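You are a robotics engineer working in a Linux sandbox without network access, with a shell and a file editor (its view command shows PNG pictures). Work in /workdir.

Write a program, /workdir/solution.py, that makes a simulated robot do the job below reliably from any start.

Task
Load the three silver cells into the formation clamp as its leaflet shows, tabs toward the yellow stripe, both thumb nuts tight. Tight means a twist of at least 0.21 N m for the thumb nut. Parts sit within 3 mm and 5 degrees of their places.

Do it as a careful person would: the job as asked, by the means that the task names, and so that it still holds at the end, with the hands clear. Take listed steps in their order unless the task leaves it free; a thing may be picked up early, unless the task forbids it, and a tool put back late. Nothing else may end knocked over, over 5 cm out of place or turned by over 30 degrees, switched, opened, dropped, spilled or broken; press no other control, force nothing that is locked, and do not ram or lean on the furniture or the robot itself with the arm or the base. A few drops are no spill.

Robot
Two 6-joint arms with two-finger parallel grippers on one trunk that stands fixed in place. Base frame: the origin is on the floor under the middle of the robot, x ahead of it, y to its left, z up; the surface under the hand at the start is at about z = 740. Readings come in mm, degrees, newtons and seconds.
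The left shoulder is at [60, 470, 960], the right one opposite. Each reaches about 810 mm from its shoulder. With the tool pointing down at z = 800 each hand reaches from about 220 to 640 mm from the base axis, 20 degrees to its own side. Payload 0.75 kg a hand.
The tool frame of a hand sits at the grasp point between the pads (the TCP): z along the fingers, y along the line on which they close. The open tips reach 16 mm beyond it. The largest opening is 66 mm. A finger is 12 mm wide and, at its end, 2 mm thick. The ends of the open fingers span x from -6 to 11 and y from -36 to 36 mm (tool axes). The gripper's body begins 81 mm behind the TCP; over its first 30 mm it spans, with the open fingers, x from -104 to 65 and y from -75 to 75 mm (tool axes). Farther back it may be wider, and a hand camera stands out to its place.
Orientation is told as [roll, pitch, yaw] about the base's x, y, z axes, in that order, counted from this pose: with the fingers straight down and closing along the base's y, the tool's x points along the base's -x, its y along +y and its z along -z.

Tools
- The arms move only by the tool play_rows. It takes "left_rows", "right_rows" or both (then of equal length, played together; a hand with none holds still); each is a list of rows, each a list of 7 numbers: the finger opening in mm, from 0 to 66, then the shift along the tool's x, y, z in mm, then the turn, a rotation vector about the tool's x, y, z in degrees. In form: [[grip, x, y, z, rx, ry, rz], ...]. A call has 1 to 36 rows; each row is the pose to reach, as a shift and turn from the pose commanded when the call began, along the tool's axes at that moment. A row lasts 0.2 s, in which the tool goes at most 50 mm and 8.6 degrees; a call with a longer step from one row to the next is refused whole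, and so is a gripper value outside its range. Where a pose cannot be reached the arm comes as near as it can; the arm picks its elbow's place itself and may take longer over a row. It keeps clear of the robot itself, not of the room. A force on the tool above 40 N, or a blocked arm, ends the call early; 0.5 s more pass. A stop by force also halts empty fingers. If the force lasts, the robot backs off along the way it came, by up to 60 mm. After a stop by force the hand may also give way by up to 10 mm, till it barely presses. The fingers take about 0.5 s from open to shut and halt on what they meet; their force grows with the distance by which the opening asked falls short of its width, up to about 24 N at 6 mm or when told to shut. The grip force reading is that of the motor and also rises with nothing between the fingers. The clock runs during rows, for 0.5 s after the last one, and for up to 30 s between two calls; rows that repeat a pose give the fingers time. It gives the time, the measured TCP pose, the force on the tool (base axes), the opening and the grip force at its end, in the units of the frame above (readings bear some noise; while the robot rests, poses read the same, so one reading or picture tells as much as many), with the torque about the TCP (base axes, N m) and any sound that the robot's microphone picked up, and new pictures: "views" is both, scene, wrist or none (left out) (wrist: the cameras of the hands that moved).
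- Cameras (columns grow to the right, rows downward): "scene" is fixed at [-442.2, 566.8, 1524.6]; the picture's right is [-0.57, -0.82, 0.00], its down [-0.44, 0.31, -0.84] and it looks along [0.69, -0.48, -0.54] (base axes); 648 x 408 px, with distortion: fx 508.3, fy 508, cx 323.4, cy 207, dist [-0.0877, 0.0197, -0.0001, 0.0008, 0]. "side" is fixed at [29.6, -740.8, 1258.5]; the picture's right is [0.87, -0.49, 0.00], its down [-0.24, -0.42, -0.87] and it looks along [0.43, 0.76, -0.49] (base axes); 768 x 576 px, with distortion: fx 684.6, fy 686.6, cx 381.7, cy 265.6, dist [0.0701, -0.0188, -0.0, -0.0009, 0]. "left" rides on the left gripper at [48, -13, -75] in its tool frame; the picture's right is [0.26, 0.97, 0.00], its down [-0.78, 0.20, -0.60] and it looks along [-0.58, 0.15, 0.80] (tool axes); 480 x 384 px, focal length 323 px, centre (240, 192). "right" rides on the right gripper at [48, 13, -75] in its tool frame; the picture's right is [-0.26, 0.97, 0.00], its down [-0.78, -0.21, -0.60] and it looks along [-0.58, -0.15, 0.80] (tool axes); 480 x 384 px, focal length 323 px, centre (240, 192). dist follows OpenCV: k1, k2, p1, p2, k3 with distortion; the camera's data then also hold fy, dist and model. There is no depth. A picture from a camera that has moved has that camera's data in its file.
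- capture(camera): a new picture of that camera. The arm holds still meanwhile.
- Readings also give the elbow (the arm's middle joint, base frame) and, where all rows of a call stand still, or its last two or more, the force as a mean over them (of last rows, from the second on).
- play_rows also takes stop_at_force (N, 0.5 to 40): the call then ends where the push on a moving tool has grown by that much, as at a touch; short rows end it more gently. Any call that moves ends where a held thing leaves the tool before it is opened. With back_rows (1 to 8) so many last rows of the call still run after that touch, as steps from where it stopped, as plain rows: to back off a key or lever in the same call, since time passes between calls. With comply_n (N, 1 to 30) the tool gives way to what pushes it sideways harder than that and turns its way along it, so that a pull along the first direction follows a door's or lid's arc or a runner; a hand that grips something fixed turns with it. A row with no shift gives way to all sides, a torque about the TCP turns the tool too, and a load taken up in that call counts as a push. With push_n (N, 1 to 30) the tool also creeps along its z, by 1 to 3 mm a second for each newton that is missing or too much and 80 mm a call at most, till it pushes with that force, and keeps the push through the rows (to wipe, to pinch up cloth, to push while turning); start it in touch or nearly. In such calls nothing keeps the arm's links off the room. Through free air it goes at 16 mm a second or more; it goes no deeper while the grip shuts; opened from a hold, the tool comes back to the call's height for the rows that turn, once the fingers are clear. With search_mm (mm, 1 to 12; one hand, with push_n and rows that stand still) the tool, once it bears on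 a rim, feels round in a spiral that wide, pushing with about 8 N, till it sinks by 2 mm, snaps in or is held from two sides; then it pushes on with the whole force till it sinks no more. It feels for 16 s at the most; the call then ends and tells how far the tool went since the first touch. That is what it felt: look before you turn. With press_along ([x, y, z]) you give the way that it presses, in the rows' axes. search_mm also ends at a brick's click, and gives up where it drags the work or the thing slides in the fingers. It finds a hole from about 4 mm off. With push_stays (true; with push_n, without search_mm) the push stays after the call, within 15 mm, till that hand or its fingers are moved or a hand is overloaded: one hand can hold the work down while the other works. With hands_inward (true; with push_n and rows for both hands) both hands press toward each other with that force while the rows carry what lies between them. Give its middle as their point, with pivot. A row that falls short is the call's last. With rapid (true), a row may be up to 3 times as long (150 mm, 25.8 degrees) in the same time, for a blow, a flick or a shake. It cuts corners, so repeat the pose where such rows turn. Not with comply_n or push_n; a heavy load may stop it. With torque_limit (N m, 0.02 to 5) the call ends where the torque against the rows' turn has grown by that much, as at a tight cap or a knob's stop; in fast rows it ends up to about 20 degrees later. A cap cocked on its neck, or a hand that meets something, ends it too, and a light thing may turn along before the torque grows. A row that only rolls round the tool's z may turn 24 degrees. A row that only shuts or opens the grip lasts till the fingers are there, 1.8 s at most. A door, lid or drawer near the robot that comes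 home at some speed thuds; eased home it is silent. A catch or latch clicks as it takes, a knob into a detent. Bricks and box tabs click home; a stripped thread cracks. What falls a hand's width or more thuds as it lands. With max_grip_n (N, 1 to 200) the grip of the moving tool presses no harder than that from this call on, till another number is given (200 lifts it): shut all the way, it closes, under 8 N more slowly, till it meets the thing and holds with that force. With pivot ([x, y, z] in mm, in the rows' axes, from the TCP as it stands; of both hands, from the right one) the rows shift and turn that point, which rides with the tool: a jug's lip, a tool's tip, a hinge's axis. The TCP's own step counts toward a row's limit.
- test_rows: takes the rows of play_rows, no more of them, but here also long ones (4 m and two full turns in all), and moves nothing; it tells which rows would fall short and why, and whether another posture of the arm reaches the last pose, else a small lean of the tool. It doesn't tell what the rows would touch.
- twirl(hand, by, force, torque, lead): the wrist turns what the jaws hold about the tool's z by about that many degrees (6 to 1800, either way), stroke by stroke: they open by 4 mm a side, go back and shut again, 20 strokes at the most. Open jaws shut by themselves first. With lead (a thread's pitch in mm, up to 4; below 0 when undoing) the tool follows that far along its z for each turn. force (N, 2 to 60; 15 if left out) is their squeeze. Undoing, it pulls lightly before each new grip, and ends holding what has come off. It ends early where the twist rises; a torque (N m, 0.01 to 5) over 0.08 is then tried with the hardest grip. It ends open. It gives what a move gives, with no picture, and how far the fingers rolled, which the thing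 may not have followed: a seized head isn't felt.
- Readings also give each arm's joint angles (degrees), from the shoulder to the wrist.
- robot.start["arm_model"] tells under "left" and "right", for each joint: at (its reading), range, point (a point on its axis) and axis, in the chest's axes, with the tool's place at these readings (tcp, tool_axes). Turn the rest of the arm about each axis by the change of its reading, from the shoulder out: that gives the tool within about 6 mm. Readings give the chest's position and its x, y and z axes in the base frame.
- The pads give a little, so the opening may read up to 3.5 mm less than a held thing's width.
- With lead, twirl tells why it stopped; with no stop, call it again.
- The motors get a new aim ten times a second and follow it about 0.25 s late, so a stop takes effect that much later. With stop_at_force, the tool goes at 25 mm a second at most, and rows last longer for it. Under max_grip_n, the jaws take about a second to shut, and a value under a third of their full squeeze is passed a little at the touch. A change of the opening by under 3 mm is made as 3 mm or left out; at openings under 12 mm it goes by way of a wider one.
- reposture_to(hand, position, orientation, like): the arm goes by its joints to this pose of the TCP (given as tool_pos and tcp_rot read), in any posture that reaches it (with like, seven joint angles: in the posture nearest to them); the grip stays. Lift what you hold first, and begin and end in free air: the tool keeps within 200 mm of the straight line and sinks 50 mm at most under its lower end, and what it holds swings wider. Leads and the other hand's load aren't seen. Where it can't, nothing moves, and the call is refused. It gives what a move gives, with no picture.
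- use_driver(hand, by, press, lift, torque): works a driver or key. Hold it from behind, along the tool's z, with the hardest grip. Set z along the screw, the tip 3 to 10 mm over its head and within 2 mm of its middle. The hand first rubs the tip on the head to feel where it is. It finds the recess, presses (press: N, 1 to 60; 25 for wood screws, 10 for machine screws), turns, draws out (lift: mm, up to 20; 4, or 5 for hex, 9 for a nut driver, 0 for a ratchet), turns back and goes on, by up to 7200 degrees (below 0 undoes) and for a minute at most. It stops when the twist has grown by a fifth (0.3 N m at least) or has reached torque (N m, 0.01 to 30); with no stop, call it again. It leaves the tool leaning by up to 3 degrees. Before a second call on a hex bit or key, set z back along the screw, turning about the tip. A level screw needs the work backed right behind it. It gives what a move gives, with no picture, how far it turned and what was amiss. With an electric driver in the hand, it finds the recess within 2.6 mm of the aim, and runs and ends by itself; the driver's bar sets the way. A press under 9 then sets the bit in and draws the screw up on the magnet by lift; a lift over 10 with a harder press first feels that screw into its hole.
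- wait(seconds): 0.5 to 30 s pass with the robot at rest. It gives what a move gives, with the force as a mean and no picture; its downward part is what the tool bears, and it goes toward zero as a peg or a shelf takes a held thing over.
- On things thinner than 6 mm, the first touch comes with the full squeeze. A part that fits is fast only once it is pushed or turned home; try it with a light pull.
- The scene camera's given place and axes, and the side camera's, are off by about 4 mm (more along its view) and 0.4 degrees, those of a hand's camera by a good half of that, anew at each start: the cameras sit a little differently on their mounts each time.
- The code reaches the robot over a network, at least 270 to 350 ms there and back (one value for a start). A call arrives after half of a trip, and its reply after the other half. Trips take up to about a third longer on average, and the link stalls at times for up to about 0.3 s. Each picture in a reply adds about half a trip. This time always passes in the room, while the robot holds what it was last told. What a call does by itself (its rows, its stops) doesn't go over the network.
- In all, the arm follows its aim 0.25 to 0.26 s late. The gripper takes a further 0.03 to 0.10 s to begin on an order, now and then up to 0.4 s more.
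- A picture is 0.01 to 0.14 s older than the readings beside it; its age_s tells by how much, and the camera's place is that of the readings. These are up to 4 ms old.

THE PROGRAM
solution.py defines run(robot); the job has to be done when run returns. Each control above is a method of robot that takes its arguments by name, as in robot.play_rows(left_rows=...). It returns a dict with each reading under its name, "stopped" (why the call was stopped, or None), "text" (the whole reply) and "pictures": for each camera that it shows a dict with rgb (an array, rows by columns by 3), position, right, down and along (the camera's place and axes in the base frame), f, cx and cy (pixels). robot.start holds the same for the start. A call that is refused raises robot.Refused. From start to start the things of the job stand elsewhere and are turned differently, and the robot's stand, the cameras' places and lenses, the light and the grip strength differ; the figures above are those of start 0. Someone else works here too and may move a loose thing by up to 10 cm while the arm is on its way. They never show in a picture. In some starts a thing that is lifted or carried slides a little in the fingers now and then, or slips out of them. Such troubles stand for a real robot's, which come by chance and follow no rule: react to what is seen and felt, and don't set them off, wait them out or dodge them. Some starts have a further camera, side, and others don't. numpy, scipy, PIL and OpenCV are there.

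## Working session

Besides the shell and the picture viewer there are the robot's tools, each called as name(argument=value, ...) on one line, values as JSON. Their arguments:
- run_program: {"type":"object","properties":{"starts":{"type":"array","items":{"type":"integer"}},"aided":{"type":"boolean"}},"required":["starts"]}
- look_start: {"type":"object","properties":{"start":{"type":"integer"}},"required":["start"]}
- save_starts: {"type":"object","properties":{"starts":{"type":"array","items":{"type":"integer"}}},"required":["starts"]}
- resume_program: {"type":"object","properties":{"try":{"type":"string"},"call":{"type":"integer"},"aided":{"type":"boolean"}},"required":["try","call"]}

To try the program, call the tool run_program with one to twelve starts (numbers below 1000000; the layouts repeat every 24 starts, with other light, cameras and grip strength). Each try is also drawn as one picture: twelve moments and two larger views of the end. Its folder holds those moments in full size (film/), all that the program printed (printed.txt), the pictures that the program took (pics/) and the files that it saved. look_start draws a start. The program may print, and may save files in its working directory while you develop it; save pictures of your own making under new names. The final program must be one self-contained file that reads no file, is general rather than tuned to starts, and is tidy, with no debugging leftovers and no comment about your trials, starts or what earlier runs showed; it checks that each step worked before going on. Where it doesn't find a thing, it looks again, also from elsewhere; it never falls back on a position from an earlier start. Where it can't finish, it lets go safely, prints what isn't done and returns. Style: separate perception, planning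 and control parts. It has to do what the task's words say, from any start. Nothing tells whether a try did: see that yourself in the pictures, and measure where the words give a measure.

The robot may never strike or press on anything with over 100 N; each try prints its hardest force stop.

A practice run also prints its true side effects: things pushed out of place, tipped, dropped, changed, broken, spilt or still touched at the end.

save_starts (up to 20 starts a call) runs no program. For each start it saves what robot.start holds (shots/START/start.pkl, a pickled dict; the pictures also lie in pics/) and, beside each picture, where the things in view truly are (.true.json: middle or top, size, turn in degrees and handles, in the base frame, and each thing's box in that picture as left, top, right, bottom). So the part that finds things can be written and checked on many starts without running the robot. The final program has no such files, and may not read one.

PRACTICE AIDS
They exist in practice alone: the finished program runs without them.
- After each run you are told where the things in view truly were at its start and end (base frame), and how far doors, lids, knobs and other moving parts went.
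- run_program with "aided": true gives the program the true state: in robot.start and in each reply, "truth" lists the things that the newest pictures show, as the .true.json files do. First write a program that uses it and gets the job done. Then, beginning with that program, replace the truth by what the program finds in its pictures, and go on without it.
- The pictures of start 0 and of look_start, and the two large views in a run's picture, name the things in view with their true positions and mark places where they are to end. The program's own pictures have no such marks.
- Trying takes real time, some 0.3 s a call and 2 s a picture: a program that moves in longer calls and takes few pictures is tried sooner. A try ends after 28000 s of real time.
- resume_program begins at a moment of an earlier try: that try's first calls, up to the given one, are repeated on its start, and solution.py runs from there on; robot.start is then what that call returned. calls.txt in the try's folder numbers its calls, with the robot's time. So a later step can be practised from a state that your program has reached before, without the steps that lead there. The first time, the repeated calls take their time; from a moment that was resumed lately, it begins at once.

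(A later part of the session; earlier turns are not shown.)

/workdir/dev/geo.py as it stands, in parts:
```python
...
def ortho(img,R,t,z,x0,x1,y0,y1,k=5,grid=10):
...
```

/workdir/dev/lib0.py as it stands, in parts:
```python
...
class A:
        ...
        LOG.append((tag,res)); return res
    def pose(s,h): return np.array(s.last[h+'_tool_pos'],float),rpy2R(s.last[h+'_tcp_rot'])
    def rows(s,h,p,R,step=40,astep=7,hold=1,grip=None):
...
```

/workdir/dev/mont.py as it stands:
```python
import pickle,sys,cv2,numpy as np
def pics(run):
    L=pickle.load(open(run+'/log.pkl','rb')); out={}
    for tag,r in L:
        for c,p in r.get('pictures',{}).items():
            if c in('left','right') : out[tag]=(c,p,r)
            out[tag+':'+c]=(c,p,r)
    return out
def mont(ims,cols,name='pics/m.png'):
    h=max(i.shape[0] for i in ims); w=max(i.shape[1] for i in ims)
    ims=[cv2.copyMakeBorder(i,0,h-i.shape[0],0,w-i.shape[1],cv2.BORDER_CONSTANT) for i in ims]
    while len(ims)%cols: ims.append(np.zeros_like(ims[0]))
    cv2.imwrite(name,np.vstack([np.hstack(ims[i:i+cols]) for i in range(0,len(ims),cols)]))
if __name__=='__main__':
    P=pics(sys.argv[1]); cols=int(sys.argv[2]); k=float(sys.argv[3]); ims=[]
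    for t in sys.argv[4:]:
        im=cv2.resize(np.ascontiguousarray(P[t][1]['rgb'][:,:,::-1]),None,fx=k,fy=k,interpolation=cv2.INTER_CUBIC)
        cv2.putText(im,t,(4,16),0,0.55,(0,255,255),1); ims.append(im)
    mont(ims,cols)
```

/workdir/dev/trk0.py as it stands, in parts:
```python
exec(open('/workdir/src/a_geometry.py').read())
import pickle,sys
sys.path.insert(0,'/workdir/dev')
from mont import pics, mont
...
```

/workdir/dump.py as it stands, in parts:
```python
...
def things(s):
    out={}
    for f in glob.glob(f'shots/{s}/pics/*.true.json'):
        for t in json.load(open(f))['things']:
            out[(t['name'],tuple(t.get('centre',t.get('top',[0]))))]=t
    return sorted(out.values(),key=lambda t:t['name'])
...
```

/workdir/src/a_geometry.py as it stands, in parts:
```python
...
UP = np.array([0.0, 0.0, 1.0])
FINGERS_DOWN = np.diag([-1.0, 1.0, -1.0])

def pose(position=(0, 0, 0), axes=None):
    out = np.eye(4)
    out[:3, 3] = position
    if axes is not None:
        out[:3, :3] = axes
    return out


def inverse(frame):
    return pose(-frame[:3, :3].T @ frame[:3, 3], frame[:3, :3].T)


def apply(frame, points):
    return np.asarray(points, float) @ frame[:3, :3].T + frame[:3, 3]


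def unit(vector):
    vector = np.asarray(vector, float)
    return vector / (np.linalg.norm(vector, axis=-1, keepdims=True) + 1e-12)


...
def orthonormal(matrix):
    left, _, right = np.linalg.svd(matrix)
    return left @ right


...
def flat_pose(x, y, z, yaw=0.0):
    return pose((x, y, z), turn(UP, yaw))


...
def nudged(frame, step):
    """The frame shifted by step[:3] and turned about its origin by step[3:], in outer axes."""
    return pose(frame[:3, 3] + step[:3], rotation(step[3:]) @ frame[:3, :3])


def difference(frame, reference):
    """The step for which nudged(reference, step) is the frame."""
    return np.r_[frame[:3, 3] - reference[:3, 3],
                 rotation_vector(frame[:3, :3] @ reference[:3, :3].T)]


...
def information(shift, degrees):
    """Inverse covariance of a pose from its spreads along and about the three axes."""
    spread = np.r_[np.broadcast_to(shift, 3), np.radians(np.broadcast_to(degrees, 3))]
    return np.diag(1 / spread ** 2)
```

View /workdir/pics/m.png

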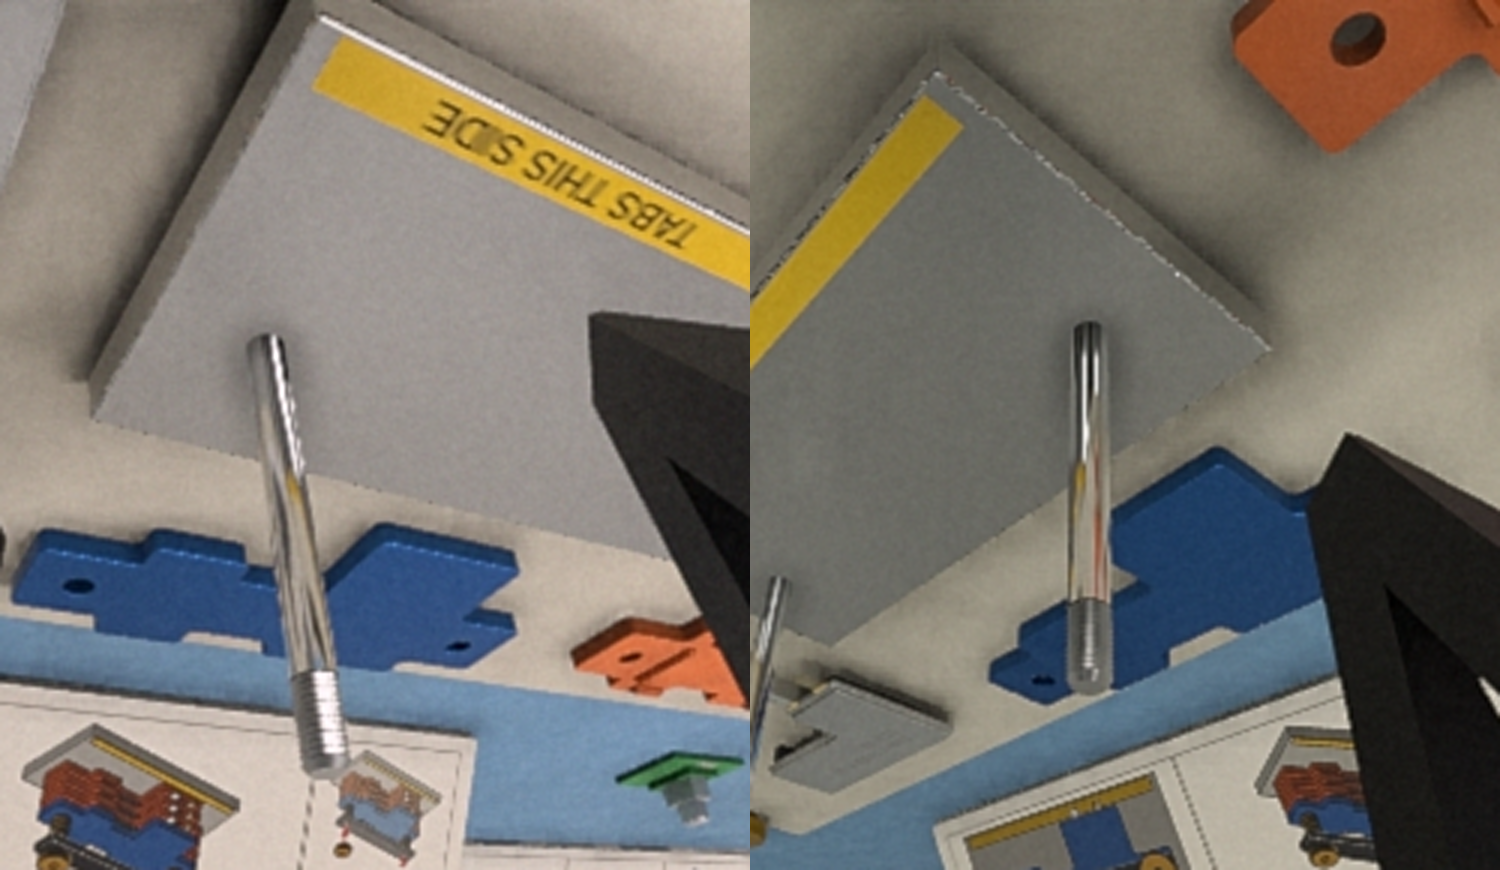

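```bash
cd /workdir; cat > src/b_models.py <<'E'
# ======================================================================
# Shapes of the kit. A part's frame is the one it has in the clamp: x away
# from the stripe, y along the posts' line, the origin under its middle.
# ======================================================================


def rectangle(x0, x1, y0, y1):
    return np.array([(x0, y0), (x1, y0), (x1, y1), (x0, y1)], float)


def circle(x, y, radius, corners=32):
    angles = np.arange(corners) * 2 * np.pi / corners
    return np.c_[x + radius * np.cos(angles), y + radius * np.sin(angles)]


def rounded(corners, radius):
    """A right-angled outline with its corners rounded."""
    corners, out = np.array(corners, float), []
    for before, here, after in zip(np.roll(corners, 1, 0), corners, np.roll(corners, -1, 0)):
        back, ahead = unit(before - here), unit(after - here)
        out += [here + radius * (back * (1 - np.sin(a)) + ahead * (1 - np.cos(a)))
                for a in np.linspace(0, np.pi / 2, 4)]
    return np.array(out)


def along_outline(outline, spacing):
    """Evenly spaced points of a closed outline, with the normals to their right."""
    steps = np.roll(outline, -1, 0) - outline
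    ends = np.cumsum(np.linalg.norm(steps, axis=1))
    count = max(12, int(ends[-1] / spacing))
    marks = (np.arange(count) + 0.5) * ends[-1] / count
    side = np.searchsorted(ends, marks)
    heading = unit(steps[side])
    points = np.roll(outline, -1, 0)[side] - heading * (ends[side] - marks)[:, None]
    return points, np.c_[heading[:, 1], -heading[:, 0]]


class Prism:
    """An anticlockwise outline, with holes, between two heights.

    edges says what the camera can follow: "silhouette", "top" (the upper rim alone),
    "flanks" (the two sides of a cylinder), "round" (silhouette and flanks) or "none".
    """

    def __init__(self, outline, low, high, paint=None, edges="silhouette", holes=(), spacing=2.5):
        self.outline, self.holes = np.array(outline, float), list(holes)
        self.low, self.high, self.paint, self.edges = low, high, paint, edges
        rings = [along_outline(self.outline, spacing)]
        rings += [along_outline(hole[::-1], 1.5) for hole in self.holes]
        self.rim, self.normals = (np.vstack(column) for column in zip(*rings))
        self.corner = self.outline.min(0) - 2
        size = np.ptp(self.outline, axis=0) + 4
        self.grain = max(0.25, size.max() / 700)
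        self.plan = np.zeros((size / self.grain).astype(int)[::-1] + 1, np.uint8)
        for ring, value in [(self.outline, 1)] + [(hole, 0) for hole in self.holes]:
            cells = np.round((ring - self.corner) / self.grain * 16).astype(np.int32)
            cv2.fillPoly(self.plan, [cells], value, shift=4)
        self.depth = (cv2.distanceTransform(self.plan, cv2.DIST_L2, 5)
                      - cv2.distanceTransform(1 - self.plan, cv2.DIST_L2, 5)) * self.grain

    def depth_at(self, points):
        """How far inside the outline the points lie in plan; below zero outside it."""
        cells = (points[..., :2] - self.corner) / self.grain
        inside = np.clip(cells, 0, np.array(self.plan.shape[::-1]) - 1)
        index = np.round(inside).astype(int)
        return (self.depth[index[..., 1], index[..., 0]]
                - np.linalg.norm(cells - inside, axis=-1) * self.grain)

    def distance(self, points):
        """Distance of points from the solid; below zero inside it."""
        beside = -self.depth_at(points)
        beyond = np.maximum(self.low - points[..., 2], points[..., 2] - self.high)
        return (np.hypot(np.maximum(beside, 0), np.maximum(beyond, 0))
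                + np.minimum(np.maximum(beside, beyond), 0))

    def hides(self, eye, points, margin):
        """Which points the solid, widened by the margin, hides from the eye."""
        rays = points - eye
        rays[np.abs(rays) < 1e-6] = 1e-6
        lower = np.r_[self.outline.min(0) - max(margin, 0), self.low + 0.2]
        upper = np.r_[self.outline.max(0) + max(margin, 0), self.high - 0.2]
        first, second = (lower - eye) / rays, (upper - eye) / rays
        enter = np.maximum(np.minimum(first, second).max(1), 0)
        leave = np.minimum(np.maximum(first, second).min(1), 1)
        hit = enter < leave
        if hit.any():
            stations = enter[hit, None] + (leave - enter)[hit, None] * np.linspace(0, 1, 7)
            hit[hit] = (self.depth_at(eye + stations[..., None] * rays[hit, None]) > -margin).any(1)
        return hit

    def visible_edges(self, eye):
        """Points, tangents and outward directions of the edges that show from the eye."""
        pieces = [np.zeros((3, 0, 3))]
        if self.edges in ("silhouette", "top", "round"):
            near, far = self.high, self.low
            if eye[2] < (self.low + self.high) / 2:
                near, far = far, near
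            facing = ((eye[:2] - self.rim) * self.normals).sum(1) > 0
            facing &= self.edges != "top"
            outward = np.c_[self.normals, np.zeros(len(self.rim))]
            pieces.append([np.c_[self.rim, np.where(facing, far, near)],
                           np.cross(UP, outward), outward])
        if self.edges in ("flanks", "round"):
            middle = self.outline.mean(0)
            radius = np.linalg.norm(self.outline[0] - middle)
            toward = eye[:2] - middle
            spread = np.arccos(min(1.0, radius / (np.linalg.norm(toward) + 1e-9)))
            heights = np.arange(self.low + 1, self.high - 0.5, 2.0)
            for side in (-spread, spread) if spread > 0.6 else ():
                angle = np.arctan2(toward[1], toward[0]) + side
                outward = np.tile([np.cos(angle), np.sin(angle), 0], (len(heights), 1))
                pieces.append([np.c_[middle + radius * outward[:, :2], heights],
                               np.tile(UP, (len(heights), 1)), outward])
        return np.concatenate(pieces, axis=1)


E
cat > dev/shapes0.py <<'E'
POST_Y=70.
TRAY=rounded([(-16,-86),(16,-86),(16,-57),(26,-57),(26,-27),(16.5,-27),(16.5,3),(26,3),(26,57),(16,57),(16,86),(-16,86),(-16,57),(-50,57),(-50,3),(-16.5,3),(-16.5,-27),(-26,-27),(-26,-57),(-16,-57)],3)
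BORES=[circle(0,y,4.5) for y in (-70,70)]
SHAPES={'carrier':[Prism(TRAY,0,8,'orange',holes=BORES)],'plate':[Prism(TRAY,0,8,'blue',holes=BORES)],
 'bar':[Prism(rectangle(-12,12,-86,86),0,8,'black',holes=BORES)],
 'board':[Prism(rectangle(-170,170,-320,320),-8,0,'board',edges='top',spacing=6)],
 'base':[Prism(rectangle(-48,48,-95,95),0,12,'steel',edges='top')]}
E
cat > src/c_vision.py <<'E'
# ======================================================================
# Perception: pictures, edges and pose fits
# ======================================================================


def ramp(values, zero, one):
    return np.clip((values - zero) / (one - zero), 0, 1)


def sample(image, places, border=cv2.BORDER_REPLICATE):
    places = places.astype(np.float32)
    return cv2.remap(image, places[..., 0], places[..., 1], cv2.INTER_LINEAR, borderMode=border)


class View:
    """One picture of a hand camera, with its colours told relative to the kit board's."""

    def __init__(self, picture, camera, board_colour, covered):
        self.rgb = picture["rgb"].astype(np.float32)
        self.focal = picture["f"]
        self.centre = np.array([picture["cx"], picture["cy"]]) - 0.5
        self.camera, self.covered = camera, covered
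        logs = np.log(cv2.GaussianBlur(self.rgb, (0, 0), 0.7) + 6) - np.log(board_colour + 6)
        self.red, self.blue = logs[..., 0] - logs[..., 1], logs[..., 2] - logs[..., 1]
        self.light = logs.max(2)
        self.paints = {}

    def paint(self, name):
        """For each pixel, how well it agrees with a paint, from 0 to 1."""
        if name not in self.paints:
            self.paints[name] = self.match_paint(name).astype(np.float32)
        return self.paints[name]

    def match_paint(self, name):
        red, blue, light = self.red, self.blue, self.light
        lit = ramp(light, -2.0, -1.5)
        if name == "orange":
            return ramp(red, 0.08, 0.36) * ramp(blue + 1.6 * red, -0.25, 0.0)
        if name == "blue":
            return ramp(blue - red, 0.85, 1.15) * lit
        if name == "yellow":
            return ramp(blue, -0.15, -0.6) * ramp(blue + 1.6 * red, 0.0, -0.25)
        if name == "black":
            return ramp(light, -0.6, -1.1) * ramp(np.hypot(red, blue), 0.5, 0.3)
        warmth = cv2.GaussianBlur(red - blue, (0, 0), 0.8)
        if name == "steel":
            return ramp(warmth, -0.02, -0.08) * ramp(warmth, -0.45, -0.3) * lit
        return ramp(warmth, -0.55, -0.15) * ramp(warmth, 0.5, 0.25) * lit

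    def project(self, points):
        local = apply(inverse(self.camera), points)
        return local[..., :2] / np.maximum(local[..., 2:], 1.0) * self.focal + self.centre

    def rays(self, pixels):
        slopes = (pixels - self.centre) / self.focal
        return np.concatenate([slopes, np.ones_like(slopes[..., :1])], -1) @ self.camera[:3, :3].T

    def on_plane(self, pixels, height):
        rays, eye = self.rays(pixels), self.camera[:3, 3]
        return eye + rays * (height - eye[2]) / np.minimum(rays[..., 2:], -0.05)

    def shows(self, pixels, border=3):
        """Which pixels lie in the picture and clear of the fingers."""
        size = np.array(self.covered.shape[::-1])
        index = np.clip(np.round(pixels), 0, size - 1).astype(int)
        inside = ((pixels >= border) & (pixels <= size - 1 - border)).all(-1)
        return inside & ~self.covered[index[..., 1], index[..., 0]]


@dataclass(eq=False)
class Thing:
    """A rigid thing, where it is believed to be, and how firmly (None: for certain)."""
    kind: str
    pose: np.ndarray
    firmness: np.ndarray = None
    expected: int = 0
    matched: int = 0

    @property
    def solids(self):
        return SHAPES[self.kind]

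    @property
    def agreement(self):
        return self.matched / max(self.expected, 1)


def hidden(points, eye, things, owner=None):
    """Which points the things hide from the eye; the owner is the solid they lie on."""
    out = np.zeros(len(points), bool)
    for thing in things:
        into = inverse(thing.pose)
        local, local_eye = apply(into, points), apply(into, eye)
        for solid in thing.solids:
            own = owner is not None and owner[0] is thing
            out |= solid.hides(local_eye, local, -0.7 if own else 0.7)
    return out


def edge_offsets(view, pixels, normals, paint, reach):
    """Where, along each normal, the paint ends (px); NaN where it doesn't within reach."""
    steps = np.arange(-reach - 4, reach + 4.1, 0.5)
    across = np.c_[-normals[:, 1], normals[:, 0]]
    lines = pixels[:, None] + steps[:, None] * normals[:, None]
    strips = [lines + side * across[:, None] for side in (-1, 0, 1)]
    colours = np.mean([sample(view.rgb, strip) for strip in strips], 0)
    change = np.zeros(lines.shape[:2])
    change[:, 1:-1] = np.linalg.norm(colours[:, 2:] - colours[:, :-2], axis=2)
    if paint:
        match = np.mean([sample(view.paint(paint), strip) for strip in strips], 0)
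        total = np.cumsum(match, 1)
        drop = (total[:, 7:-9] - total[:, 2:-14] - total[:, 13:-3] + total[:, 8:-8]) / 5
    else:
        drop = change[:, 8:-8] / 30
    clear = view.shows(lines, 0)
    clear = clear[:, 8:-8] & clear[:, 3:-13] & clear[:, 13:-3]
    merit = np.minimum(drop, 1) * clear * np.exp(-0.5 * (steps[8:-8] / reach) ** 2)
    best, rows = merit.argmax(1), np.arange(len(pixels))
    found = (drop[rows, best] > 0.35) & clear[rows, best]
    near = np.arange(-3, 4)
    window = change[rows[:, None], best[:, None] + 8 + near]
    peak = best + 8 + near[(window * np.exp(-0.5 * (near / 3.0) ** 2)).argmax(1)]
    around = change[rows[:, None], peak[:, None] + np.arange(-2, 3)]
    weights = np.maximum(around - 0.5 * around.max(1, keepdims=True), 1e-6)
    offsets = steps[peak] + 0.5 * (weights @ np.arange(-2, 3)) / weights.sum(1)
    return np.where(found, offsets, np.nan)


def match_edges(view, thing, scenery, reach):
    """The thing's visible edge points, their normals in the picture and where each was found."""
    eye, rows = view.camera[:3, 3], []
    thing.expected = 0
    for solid in thing.solids:
        local, tangents, outward = solid.visible_edges(apply(inverse(thing.pose), eye))
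        points = apply(thing.pose, local)
        pixels = view.project(points)
        keep = view.shows(pixels) & (apply(inverse(view.camera), points)[:, 2] > 20)
        if keep.any():
            keep[keep] = ~hidden(points[keep], eye, scenery, (thing, solid))
        if not keep.any():
            continue
        local, pixels = local[keep], pixels[keep]
        heading = view.project(apply(thing.pose, local + tangents[keep])) - pixels
        normals = unit(np.c_[heading[:, 1], -heading[:, 0]])
        away = view.project(apply(thing.pose, local + outward[keep])) - pixels
        normals *= np.sign((normals * away).sum(1))[:, None]
        offsets = edge_offsets(view, pixels, normals, solid.paint, reach)
        weight = np.clip(np.linalg.norm(heading, axis=1), 0.2, 1.0) * EDGE_TRUST.get(solid.paint, 1)
        targets = (normals * pixels).sum(1) + offsets
        thing.expected += len(local)
        rows.append(np.c_[local, normals, targets, weight][np.isfinite(offsets)])
    return np.vstack(rows) if rows else np.zeros((0, 7))


def edge_equations(view, thing, matches):
    """Misfits in px, and their slopes against a nudge of the thing and of the camera."""
    points, normals = apply(thing.pose, matches[:, :3]), matches[:, 3:5]
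    local = apply(inverse(view.camera), points)
    slopes = local[:, :2] / local[:, 2:]
    misfit = (normals * (slopes * view.focal + view.centre)).sum(1) - matches[:, 5]
    pull = np.c_[normals, -(normals * slopes).sum(1)] * view.focal / local[:, 2:]
    pull = pull @ view.camera[:3, :3].T
    by_thing = np.c_[pull, np.cross(points - thing.pose[:3, 3], pull)]
    by_camera = -np.c_[pull, np.cross(points - view.camera[:3, 3], pull)]
    return misfit, by_thing, by_camera


EDGE_TRUST = {None: 0.5, "steel": 0.5}
EDGE_NOISE = 1.0


def fit_poses(view, things, scenery, camera_firmness=None, reaches=(8, 4, 2.5)):
    """Moves the camera and the things, as far as their firmness allows, onto the picture's edges.

    Returns the covariance of the camera's pose followed by those of the things.
    """
    frames = [view.camera] + [thing.pose for thing in things]
    firmness = [camera_firmness] + [thing.firmness for thing in things]
    for reach in reaches:
        matches = [match_edges(view, thing, scenery, reach) for thing in things]
        for tolerance in (reach, 0.6 * reach, 0.4 * reach):
            normal, gradient = np.zeros((6 * len(frames),) * 2), np.zeros(6 * len(frames))
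            current = [view.camera] + [thing.pose for thing in things]
            for n, firm in enumerate(firmness):
                block = slice(6 * n, 6 * n + 6)
                normal[block, block] = information(1e-4, 1e-4) if firm is None else firm
                gradient[block] = normal[block, block] @ difference(current[n], frames[n])
            for n, (thing, match) in enumerate(zip(things, matches), 1):
                misfit, by_thing, by_camera = edge_equations(view, thing, match)
                weight = match[:, 6] / (1 + (misfit / tolerance) ** 2) ** 2 / EDGE_NOISE ** 2
                slopes, index = np.c_[by_camera, by_thing], np.r_[0:6, 6 * n:6 * n + 6]
                normal[np.ix_(index, index)] += slopes.T @ (slopes * weight[:, None])
                gradient[index] += slopes.T @ (misfit * weight)
                thing.matched = int((np.abs(misfit) < 1.2).sum())
            step = -np.linalg.solve(normal, gradient).reshape(-1, 6)
            if camera_firmness is not None:
                view.camera = nudged(view.camera, step[0])
            for thing, move in zip(things, step[1:]):
                if thing.firmness is not None:
                    thing.pose = nudged(thing.pose, move)
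    covariance = np.linalg.inv(normal)
    return [covariance[n:n + 6, n:n + 6] for n in range(0, len(normal), 6)]


E
cat > dev/t1.py <<'E'
import sys,pickle,time; sys.path.insert(0,'/workdir/dev')
from mont import pics, mont
for f in ('src/a_geometry.py','src/b_models.py','dev/shapes0.py','src/c_vision.py'): exec(open('/workdir/'+f).read())
def nomcam(p): return pose(p['position'],orthonormal(np.array([p['right'],p['down'],p['along']]).T))
def draw(view,things,k=2,reach=2.5):
    im=cv2.resize(np.ascontiguousarray(view.rgb[:,:,::-1].astype(np.uint8)),None,fx=k,fy=k,interpolation=cv2.INTER_CUBIC)
    eye=view.camera[:3,3]
    for t in things:
        for s in t.solids:
            l,_,_=s.visible_edges(apply(inverse(t.pose),eye)); X=apply(t.pose,l)
            if not len(X): continue
            ok=~hidden(X,eye,things,(t,s))&view.shows(view.project(X))
            for p in view.project(X[ok]): im[int((p[1]+.5)*k),int((p[0]+.5)*k)]=(0,0,255)
        m=match_edges(view,t,things,reach)
        if len(m):
            r,_,_=edge_equations(view,t,m)
            for p in view.project(apply(t.pose,m[np.abs(r)<1.2,:3])): im[int((p[1]+.5)*k),int((p[0]+.5)*k)]=(0,255,0)
    return im
def fingers(P,h):
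    st=np.array([v[1]['rgb'].max(2) for k,v in P.items() if v[0]==h and ':' not in k])
    return cv2.dilate(cv2.morphologyEx((np.percentile(st,90,axis=0)<85).astype(np.uint8),cv2.MORPH_OPEN,np.ones((5,5))),np.ones((7,7)))>0
def world11():
    W=[Thing('board',flat_pose(465,-30,748)),Thing('base',flat_pose(471,-30,748)),Thing('plate',flat_pose(596.5,-30,748)),Thing('bar',flat_pose(340,-30,748))]
    return W+[Thing('carrier',flat_pose(x+11.5,185,748)) for x in (357,465,573)]
def boardcol(p):
    c=p['rgb'].reshape(-1,3).astype(float)+1; l=np.log(c); a=l[:,0]-l[:,1]; b=l[:,2]-l[:,1]
    m=(np.abs(a-0.05)<0.1)&(np.abs(b+0.1)<0.1)&(c[:,1]>110)
    return np.median(c[m],0)
if __name__=='__main__':
    P={**pics('runs/004_start11'),**pics('runs/005_start11')}
    M={h:fingers(P,h) for h in ('left','right')}
    col={'left':boardcol(P['car0'][1]),'right':boardcol(P['cell0'][1])}; print(col)
    out={};ims=[]
    for tag,(h,p,r) in P.items():
        if ':' in tag: continue
        v=View(p,nomcam(p),col[h],M[h]); W=world11(); c0=v.camera
        t0=time.time(); cov=fit_poses(v,W,W,information(5,4),(30,30,20,12,8,4,2.5,2.5))
        d=difference(v.camera,c0); Rt=Rotation.from_euler('xyz',r[h+'_tcp_rot'],degrees=True).as_matrix()@FINGERS_DOWN
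        print('%-6s'%tag,h[0],'d',(Rt.T@d[:3]).round(1),'r',np.degrees(Rt.T@d[3:]).round(1),'sd %.1f %.2f'%(np.sqrt(np.trace(cov[0][:3,:3])),np.degrees(np.sqrt(np.trace(cov[0][3:,3:])))),'%d/%d'%(sum(t.matched for t in W),sum(t.expected for t in W)),np.round(r[h+'_joint angles']).astype(int)[[0,1,3,4,5,6]],'%.2f'%(time.time()-t0))
        out[tag]=v
        if tag in sys.argv[1:]: ims.append(draw(v,W,1.5))
    pickle.dump({k:v.camera for k,v in out.items()},open('dev/cams11.pkl','wb'))
    if ims: mont(ims,2)
E
python3 dev/t1.py car5 base0 base2 bar0
```

```text
{'left': array([163., 155., 138.]), 'right': array([149., 140., 132.])}
car0   l d [-1.9 -0.4  2.9] r [-3.  -1.4  2.2] sd 0.8 0.13 742/837 [46 18 88 14 88 44] 0.15
car1   l d [-1.2  0.1  2.5] r [-3.4 -0.8  2.1] sd 0.7 0.17 346/387 [38 34 84 18 87 34] 0.09
car2   l d [-1.3  0.4  2.2] r [-3.4 -0.5  2.4] sd 0.5 0.17 232/237 [37 40 83 18 82 30] 0.08
car3   l d [-1.3  0.6  1. ] r [-3.5 -0.   2.4] sd 0.5 0.24 155/176 [33 40 91 17 76 25] 0.07
car4   l d [-1.3  1.2  2.5] r [-3.2 -0.6  2.5] sd 0.5 0.20 196/207 [40 45 78 19 81 33] 0.08
car5   l d [-0.6  1.3  1. ] r [-2.1 -0.9  4. ] sd 0.4 0.09 459/574 [ 50  22 110   0  48  50] 0.12
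car6   l d [-1.3  0.   0.2] r [-0.8 -1.5  4.5] sd 0.5 0.10 552/758 [ 63  19 123 -34  34  92] 0.14
car7   l d [-1.3  4.3 -1.2] r [-0.5  1.9  4. ] sd 0.4 0.13 379/480 [ 39  16 117   1  47 -51] 0.12
car8   l d [-1.9  3.3  0.3] r [-0.9  1.3  4.5] sd 0.3 0.08 588/1006 [ 40   8 131   6  32 -26] 0.17
base0  l d [-0.5  2.3  2.4] r [-2.3  0.9  3.7] sd 0.6 0.11 529/717 [ 51  23  86   2  62 -10] 0.14
base1  l d [0.9 0.3 2. ] r [-1.6  1.   4.6] sd 0.6 0.13 391/576 [ 44  27  90   8  43 -21] 0.13
cell0  r d [ -1.7 -20.8  15.7] r [-2.7 -1.3  1.5] sd 4.7 0.77 75/233 [46 13 93 14 87 43] 0.09
cell1  r d [ 1.6 -0.7 -0.1] r [ 1.2 -0.2  3.2] sd 7.3 1.31 48/57 [37 33 90 18 83 31] 0.06
cell2  r d [ 1.7 -0.2 -1. ] r [1.2 0.1 3.2] sd 6.2 1.88 41/41 [36 38 91 18 77 27] 0.06
cell3  r d [-1.5 -0.3 -0.9] r [0.2 0.6 2.4] sd 6.3 1.80 34/70 [ 47  22 115   0  44  47] 0.07
cell4  r d [-3.5  0.1 -4.6] r [0.7 0.4 2.6] sd 1.4 0.28 67/203 [ 62  16 128 -37  31  94] 0.08
spr0   r d [1.4 1.1 0.9] r [ 0.6 -0.5  2.4] sd 6.7 2.05 46/56 [ 30  12 136   2  32  28] 0.05
spr1   r d [-3.1  3.1  0.9] r [0.4 0.1 2.6] sd 4.9 0.61 65/96 [ 41   6 150 -58  16  96] 0.05
nut0   r d [0.2 2.6 1.4] r [ 1.3 -0.   2.6] sd 7.0 1.07 46/60 [ 21  27 109   1  44  20] 0.05
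nut1   r d [0.8 2.6 1.4] r [0.5 0.1 2.6] sd 7.2 1.39 43/63 [ 28  18 128 -28  19  54] 0.05
nut2   r d [ 0.1 -0.9 -0.2] r [ 0.4 -0.5  2.5] sd 8.3 4.41 24/28 [17 42 82  7 80 14] 0.05
cell5  r d [6.6 3.6 5.5] r [ 1.9 -0.3  2.7] sd 0.9 0.15 330/483 [ 35  12 110   0  58  -9] 0.11
base2  r d [4.4 5.2 2.5] r [ 2.  -0.2  3.4] sd 1.2 0.16 525/922 [51 28 77 -1 75  5] 0.15
base3  r d [3.6 2.7 0.2] r [0.9 1.  3.2] sd 0.5 0.07 841/1169 [ 42  35  68   0  78 -48] 0.18
base4  r d [ 8.8 11.5 -9. ] r [1.7 0.8 3.3] sd 2.8 0.39 240/520 [ 41  23 103   3  30  -6] 0.11
base5  r d [1.9 3.4 2.4] r [ 1.3 -1.   3.3] sd 1.1 0.19 355/576 [56 46 45  0 88 56] 0.13
plate0 r d [16.1 17.9  2.9] r [ 3.8 -1.9  4.1] sd 1.3 0.24 202/486 [48 36 70 -3 65 19] 0.11
bar0   r d [-3.4  3.7 14.9] r [ 1.  -2.2  3.1] sd 1.1 0.15 265/749 [69 33 77 -1 71 68] 0.13
bar1   r d [-1.4 18.3  6.6] r [ 0.1 -1.1  2.6] sd 1.5 0.32 117/534 [63 40 76  0 64 64] 0.11
```

View /workdir/pics/m.png

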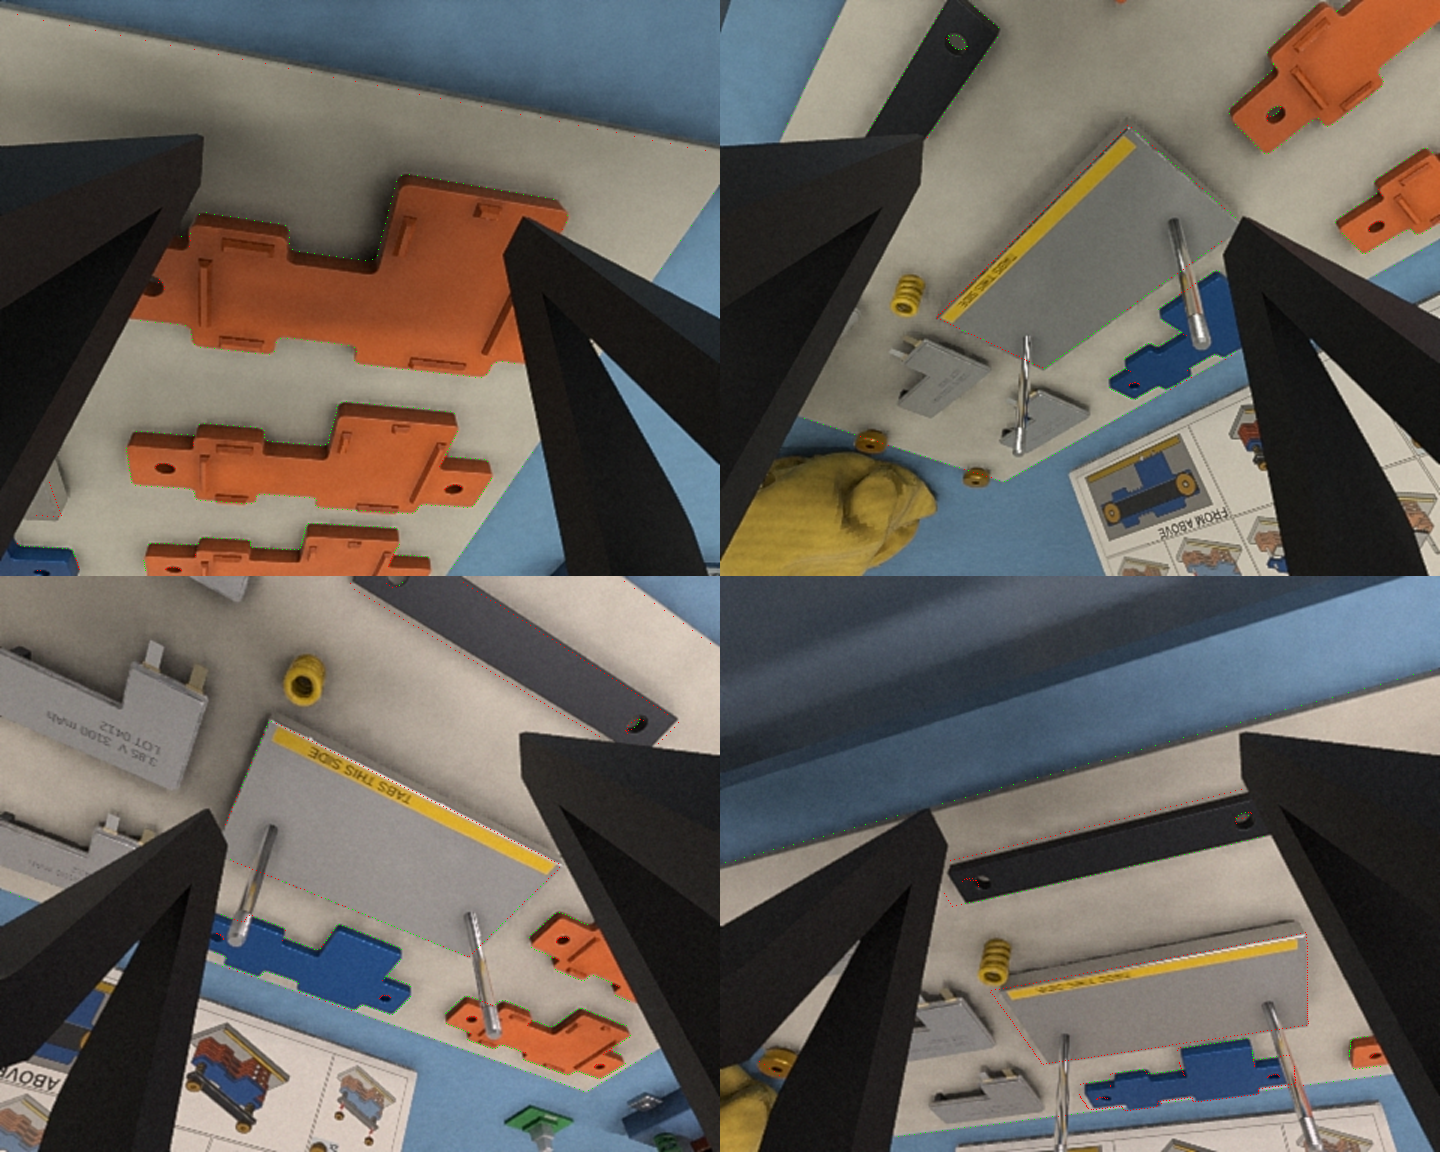

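```bash
cd /workdir; sed -i "s/'board',edges='top',spacing=6/'board',spacing=6/" dev/shapes0.py; cat > dev/t2.py <<'E'
from t1 import *
from geo import ortho
P={**pics('runs/004_start11'),**pics('runs/005_start11')}
M={h:fingers(P,h) for h in ('left','right')}
col={'left':boardcol(P['car0'][1]),'right':boardcol(P['cell0'][1])}
ims=[];V={}
for tag in ('base0','base3','base2','base5','base1'):
    h,p,r=P[tag]
    v=View(p,nomcam(p),col[h],M[h]); W=[t for t in world11() if t.kind!='base']; c0=v.camera
    cov=fit_poses(v,W,W,information(3,4),(30,30,20,12,8,4,2.5,2.5)); V[tag]=v
    d=difference(v.camera,c0); Rt=Rotation.from_euler('xyz',r[h+'_tcp_rot'],degrees=True).as_matrix()@FINGERS_DOWN
    print('%-6s'%tag,h[0],'d',(Rt.T@d[:3]).round(1),'r',np.degrees(Rt.T@d[3:]).round(1),[(t.kind,t.matched,t.expected) for t in W])
    if tag in('base0','base3','base2','base5'): ims.append(ortho(p['rgb'],v.camera[:3,:3],v.camera[:3,3]-[471,-30,0],760,-62,58,-105,105,3.5))
mont(ims,2)
E
cd dev; python3 -c "import os; os.chdir('..'); import sys; sys.path.insert(0,'dev'); exec(open('dev/t2.py').read())"
```

```text
base0  l d [-0.9  2.4  2. ] r [-2.2  1.   3.6] [('board', 95, 113), ('plate', 118, 139), ('bar', 77, 80), ('carrier', 0, 0), ('carrier', 88, 95), ('carrier', 56, 70)]
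base3  r d [3.2 2.9 0.2] r [0.9 1.  3.3] [('board', 114, 115), ('plate', 107, 142), ('bar', 33, 72), ('carrier', 138, 199), ('carrier', 181, 208), ('carrier', 171, 207)]
base2  r d [3.3 4.1 2.9] r [ 1.8 -0.1  3.3] [('board', 76, 90), ('plate', 152, 187), ('bar', 7, 133), ('carrier', 0, 0), ('carrier', 63, 80), ('carrier', 170, 207)]
base5  r d [1.9 3.2 2.4] r [ 1.3 -1.   3.3] [('board', 42, 60), ('plate', 190, 218), ('bar', 79, 90), ('carrier', 2, 2), ('carrier', 24, 25), ('carrier', 0, 0)]
base1  l d [-1.5  0.6  0.5] r [-1.3  1.3  4.2] [('board', 75, 94), ('plate', 113, 157), ('bar', 33, 33), ('carrier', 0, 0), ('carrier', 47, 49), ('carrier', 47, 60)]
```

View /workdir/pics/m.png

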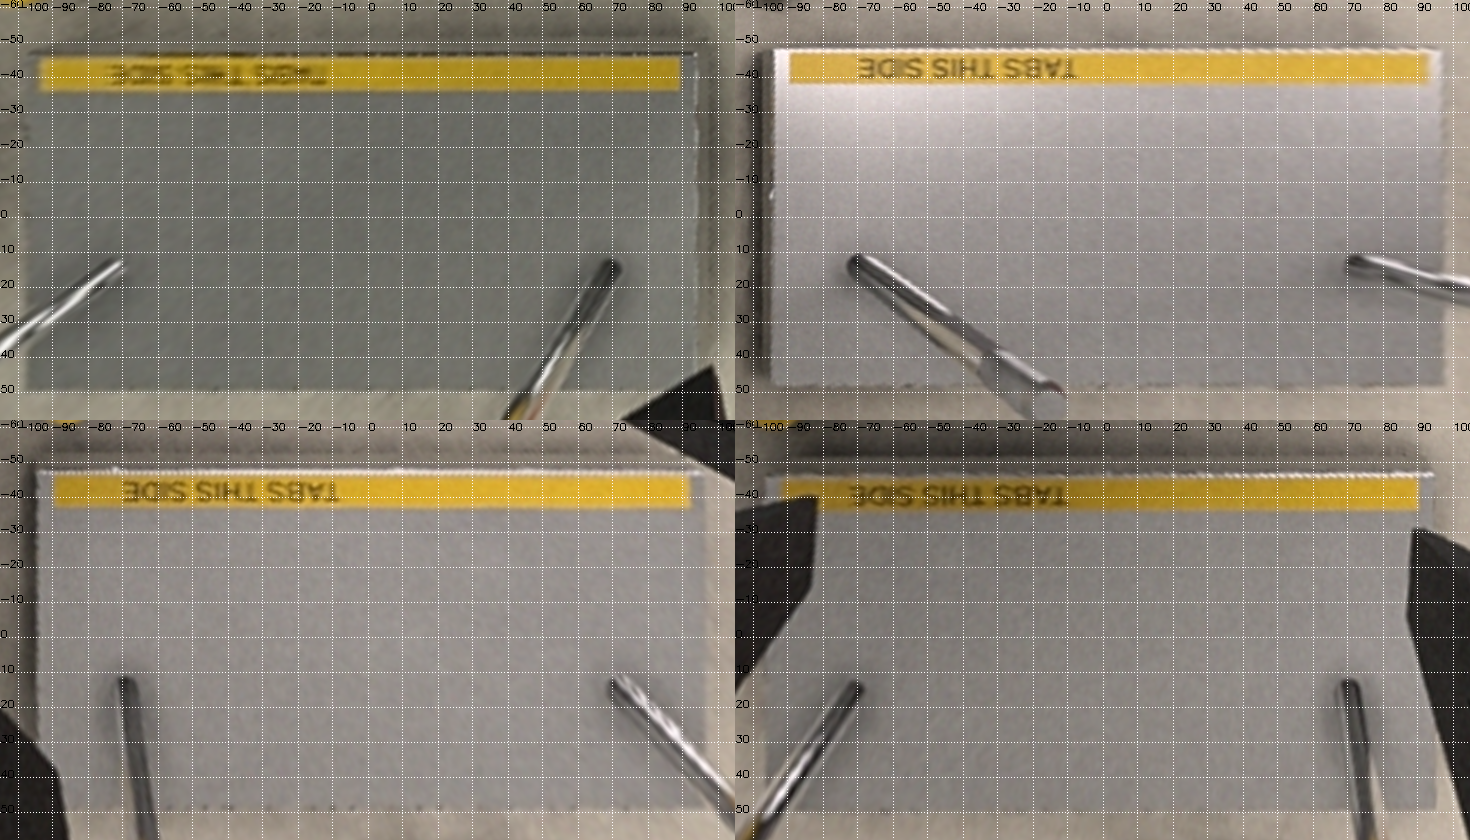

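```bash
cd /workdir; cat >> dev/shapes0.py <<'E'
SHAPES['base']=[Prism(rectangle(-48,48,-95,95),0,14,'steel',edges='top'),Prism(rectangle(-47,-38,-90,90),14,14.01,'yellow',edges='top')]+[Prism(circle(14,y,3.5),14,90,None,edges='flanks') for y in (-70,70)]+[Prism(circle(14,y,4),90,102,None,edges='flanks') for y in (-70,70)]
CELL=rounded([(-18,-49),(18,-49),(18,49),(-43,49),(-43,11),(-18,11)],1.5)
SHAPES['cell']=[Prism(CELL,0,4,'steel',edges='top')]
E
cat > dev/t2.py <<'E'
from t1 import *
from geo import ortho
P={**pics('runs/004_start11'),**pics('runs/005_start11')}
M={h:fingers(P,h) for h in ('left','right')}
col={'left':boardcol(P['car0'][1]),'right':boardcol(P['cell0'][1])}
ims=[];V={}
for tag in ('cell0','cell1','cell2','cell3','cell5','base2'):
    h,p,r=P[tag]
    v=View(p,nomcam(p),col[h],M[h]); W=world11()+[Thing('cell',flat_pose(x+19,-205,756)) for x in (346,454,562)]; c0=v.camera
    Rt=Rotation.from_euler('xyz',r[h+'_tcp_rot'],degrees=True).as_matrix()@FINGERS_DOWN
    v.camera=nudged(c0,np.r_[Rt@[2,2,1],np.radians(Rt@[1,0,3])])
    cov=fit_poses(v,W,W,information(3,2),(12,8,4,2.5,2.5)); V[tag]=v
    d=difference(v.camera,c0)
    print('%-6s'%tag,h[0],'d',(Rt.T@d[:3]).round(1),'r',np.degrees(Rt.T@d[3:]).round(1),[(t.kind,t.matched,t.expected) for t in W if t.expected])
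    if tag in('cell1','cell2','cell3','cell5'): ims.append(ortho(p['rgb'],v.camera[:3,:3],v.camera[:3,3]-[365,-205,0],760,-62,25,-60,60,6))
mont(ims,2)
E
PYTHONPATH=dev python3 dev/t2.py
```

```text
Traceback (most recent call last):
  File "/workdir/dev/t2.py", line 1, in <module>
    from t1 import *
  File "/workdir/dev/t1.py", line 2, in <module>
    from mont import pics, mont
  File "/workdir/dev/mont.py", line 1, in <module>
    import pickle,sys,cv2,numpy as np
ModuleNotFoundError: No module named 'cv2'
```

View /workdir/pics/m.png

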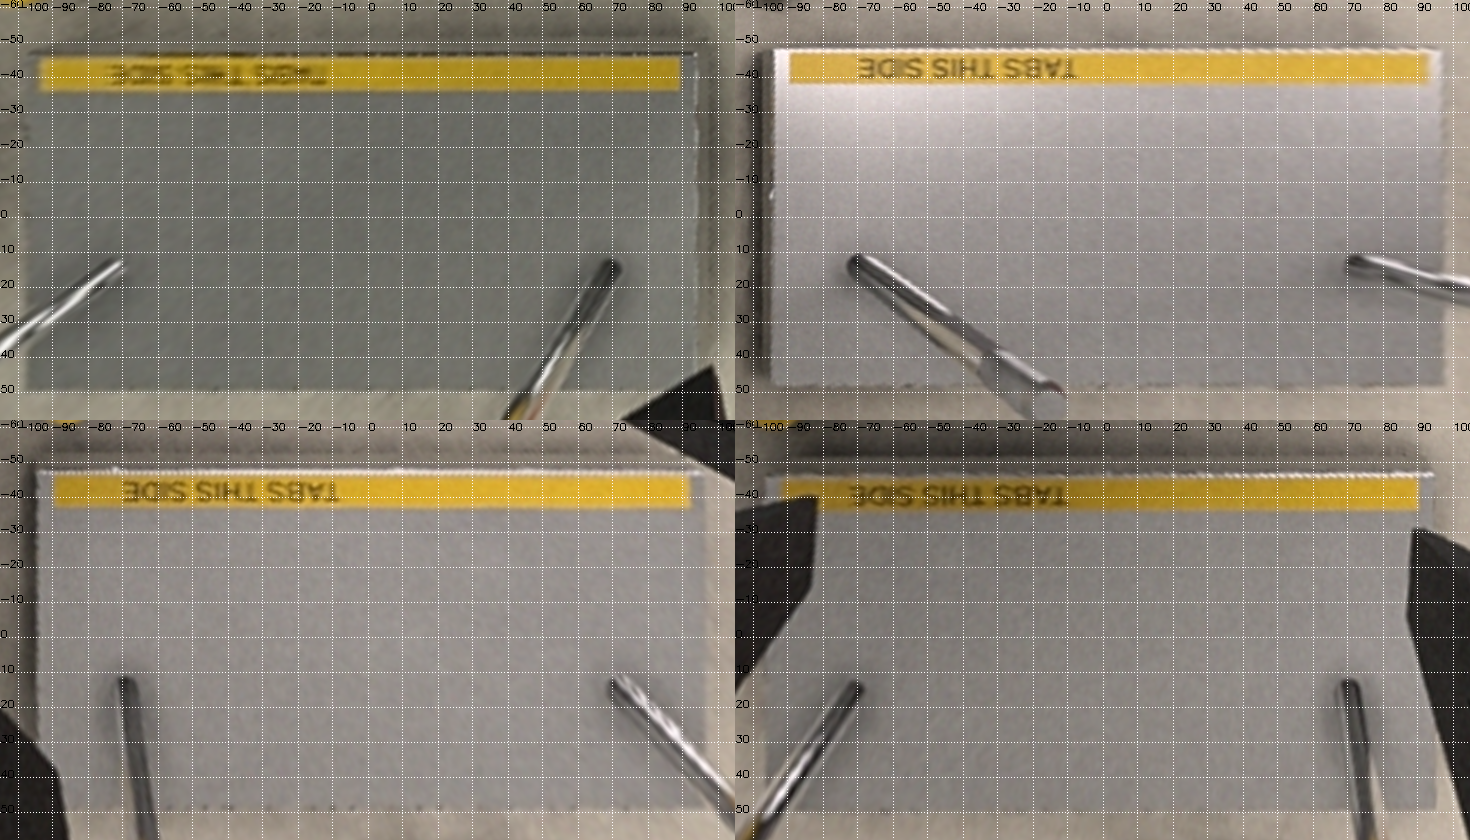

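```bash
cd /workdir; python3 dev/t2.py
```

```text
cell0  r d [ 0.6  2.6 -2.3] r [ 1.7 -0.2  3.5] [('board', 77, 84), ('base', 94, 188), ('plate', 43, 64), ('bar', 17, 23), ('cell', 98, 125), ('cell', 74, 125), ('cell', 8, 81)]
cell1  r d [ 3.8  1.5 -0.5] r [ 1.3 -0.8  3.3] [('board', 50, 50), ('base', 0, 10), ('bar', 0, 2), ('cell', 113, 125), ('cell', 27, 39)]
cell2  r d [ 3.   1.9 -0.7] r [ 1.4 -0.4  3.2] [('board', 36, 36), ('bar', 4, 6), ('cell', 80, 106), ('cell', 12, 21)]
cell3  r d [ 2.1  2.4 -1.9] r [1.1 0.  2.6] [('board', 35, 43), ('base', 0, 27), ('plate', 0, 3), ('bar', 1, 5), ('cell', 62, 109), ('cell', 22, 125)]
cell5  r d [ 0.7  2.2 -1.7] r [1.4 0.9 2.7] [('board', 65, 94), ('base', 124, 230), ('plate', 118, 191), ('bar', 2, 8), ('carrier', 36, 54), ('cell', 81, 104), ('cell', 101, 125), ('cell', 12, 125)]
base2  r d [3.3 2.6 2. ] r [ 1.7 -0.   3.1] [('board', 77, 90), ('base', 353, 533), ('plate', 156, 180), ('bar', 7, 133), ('carrier', 63, 81), ('carrier', 168, 200), ('cell', 4, 13), ('cell', 39, 105), ('cell', 6, 51)]
```

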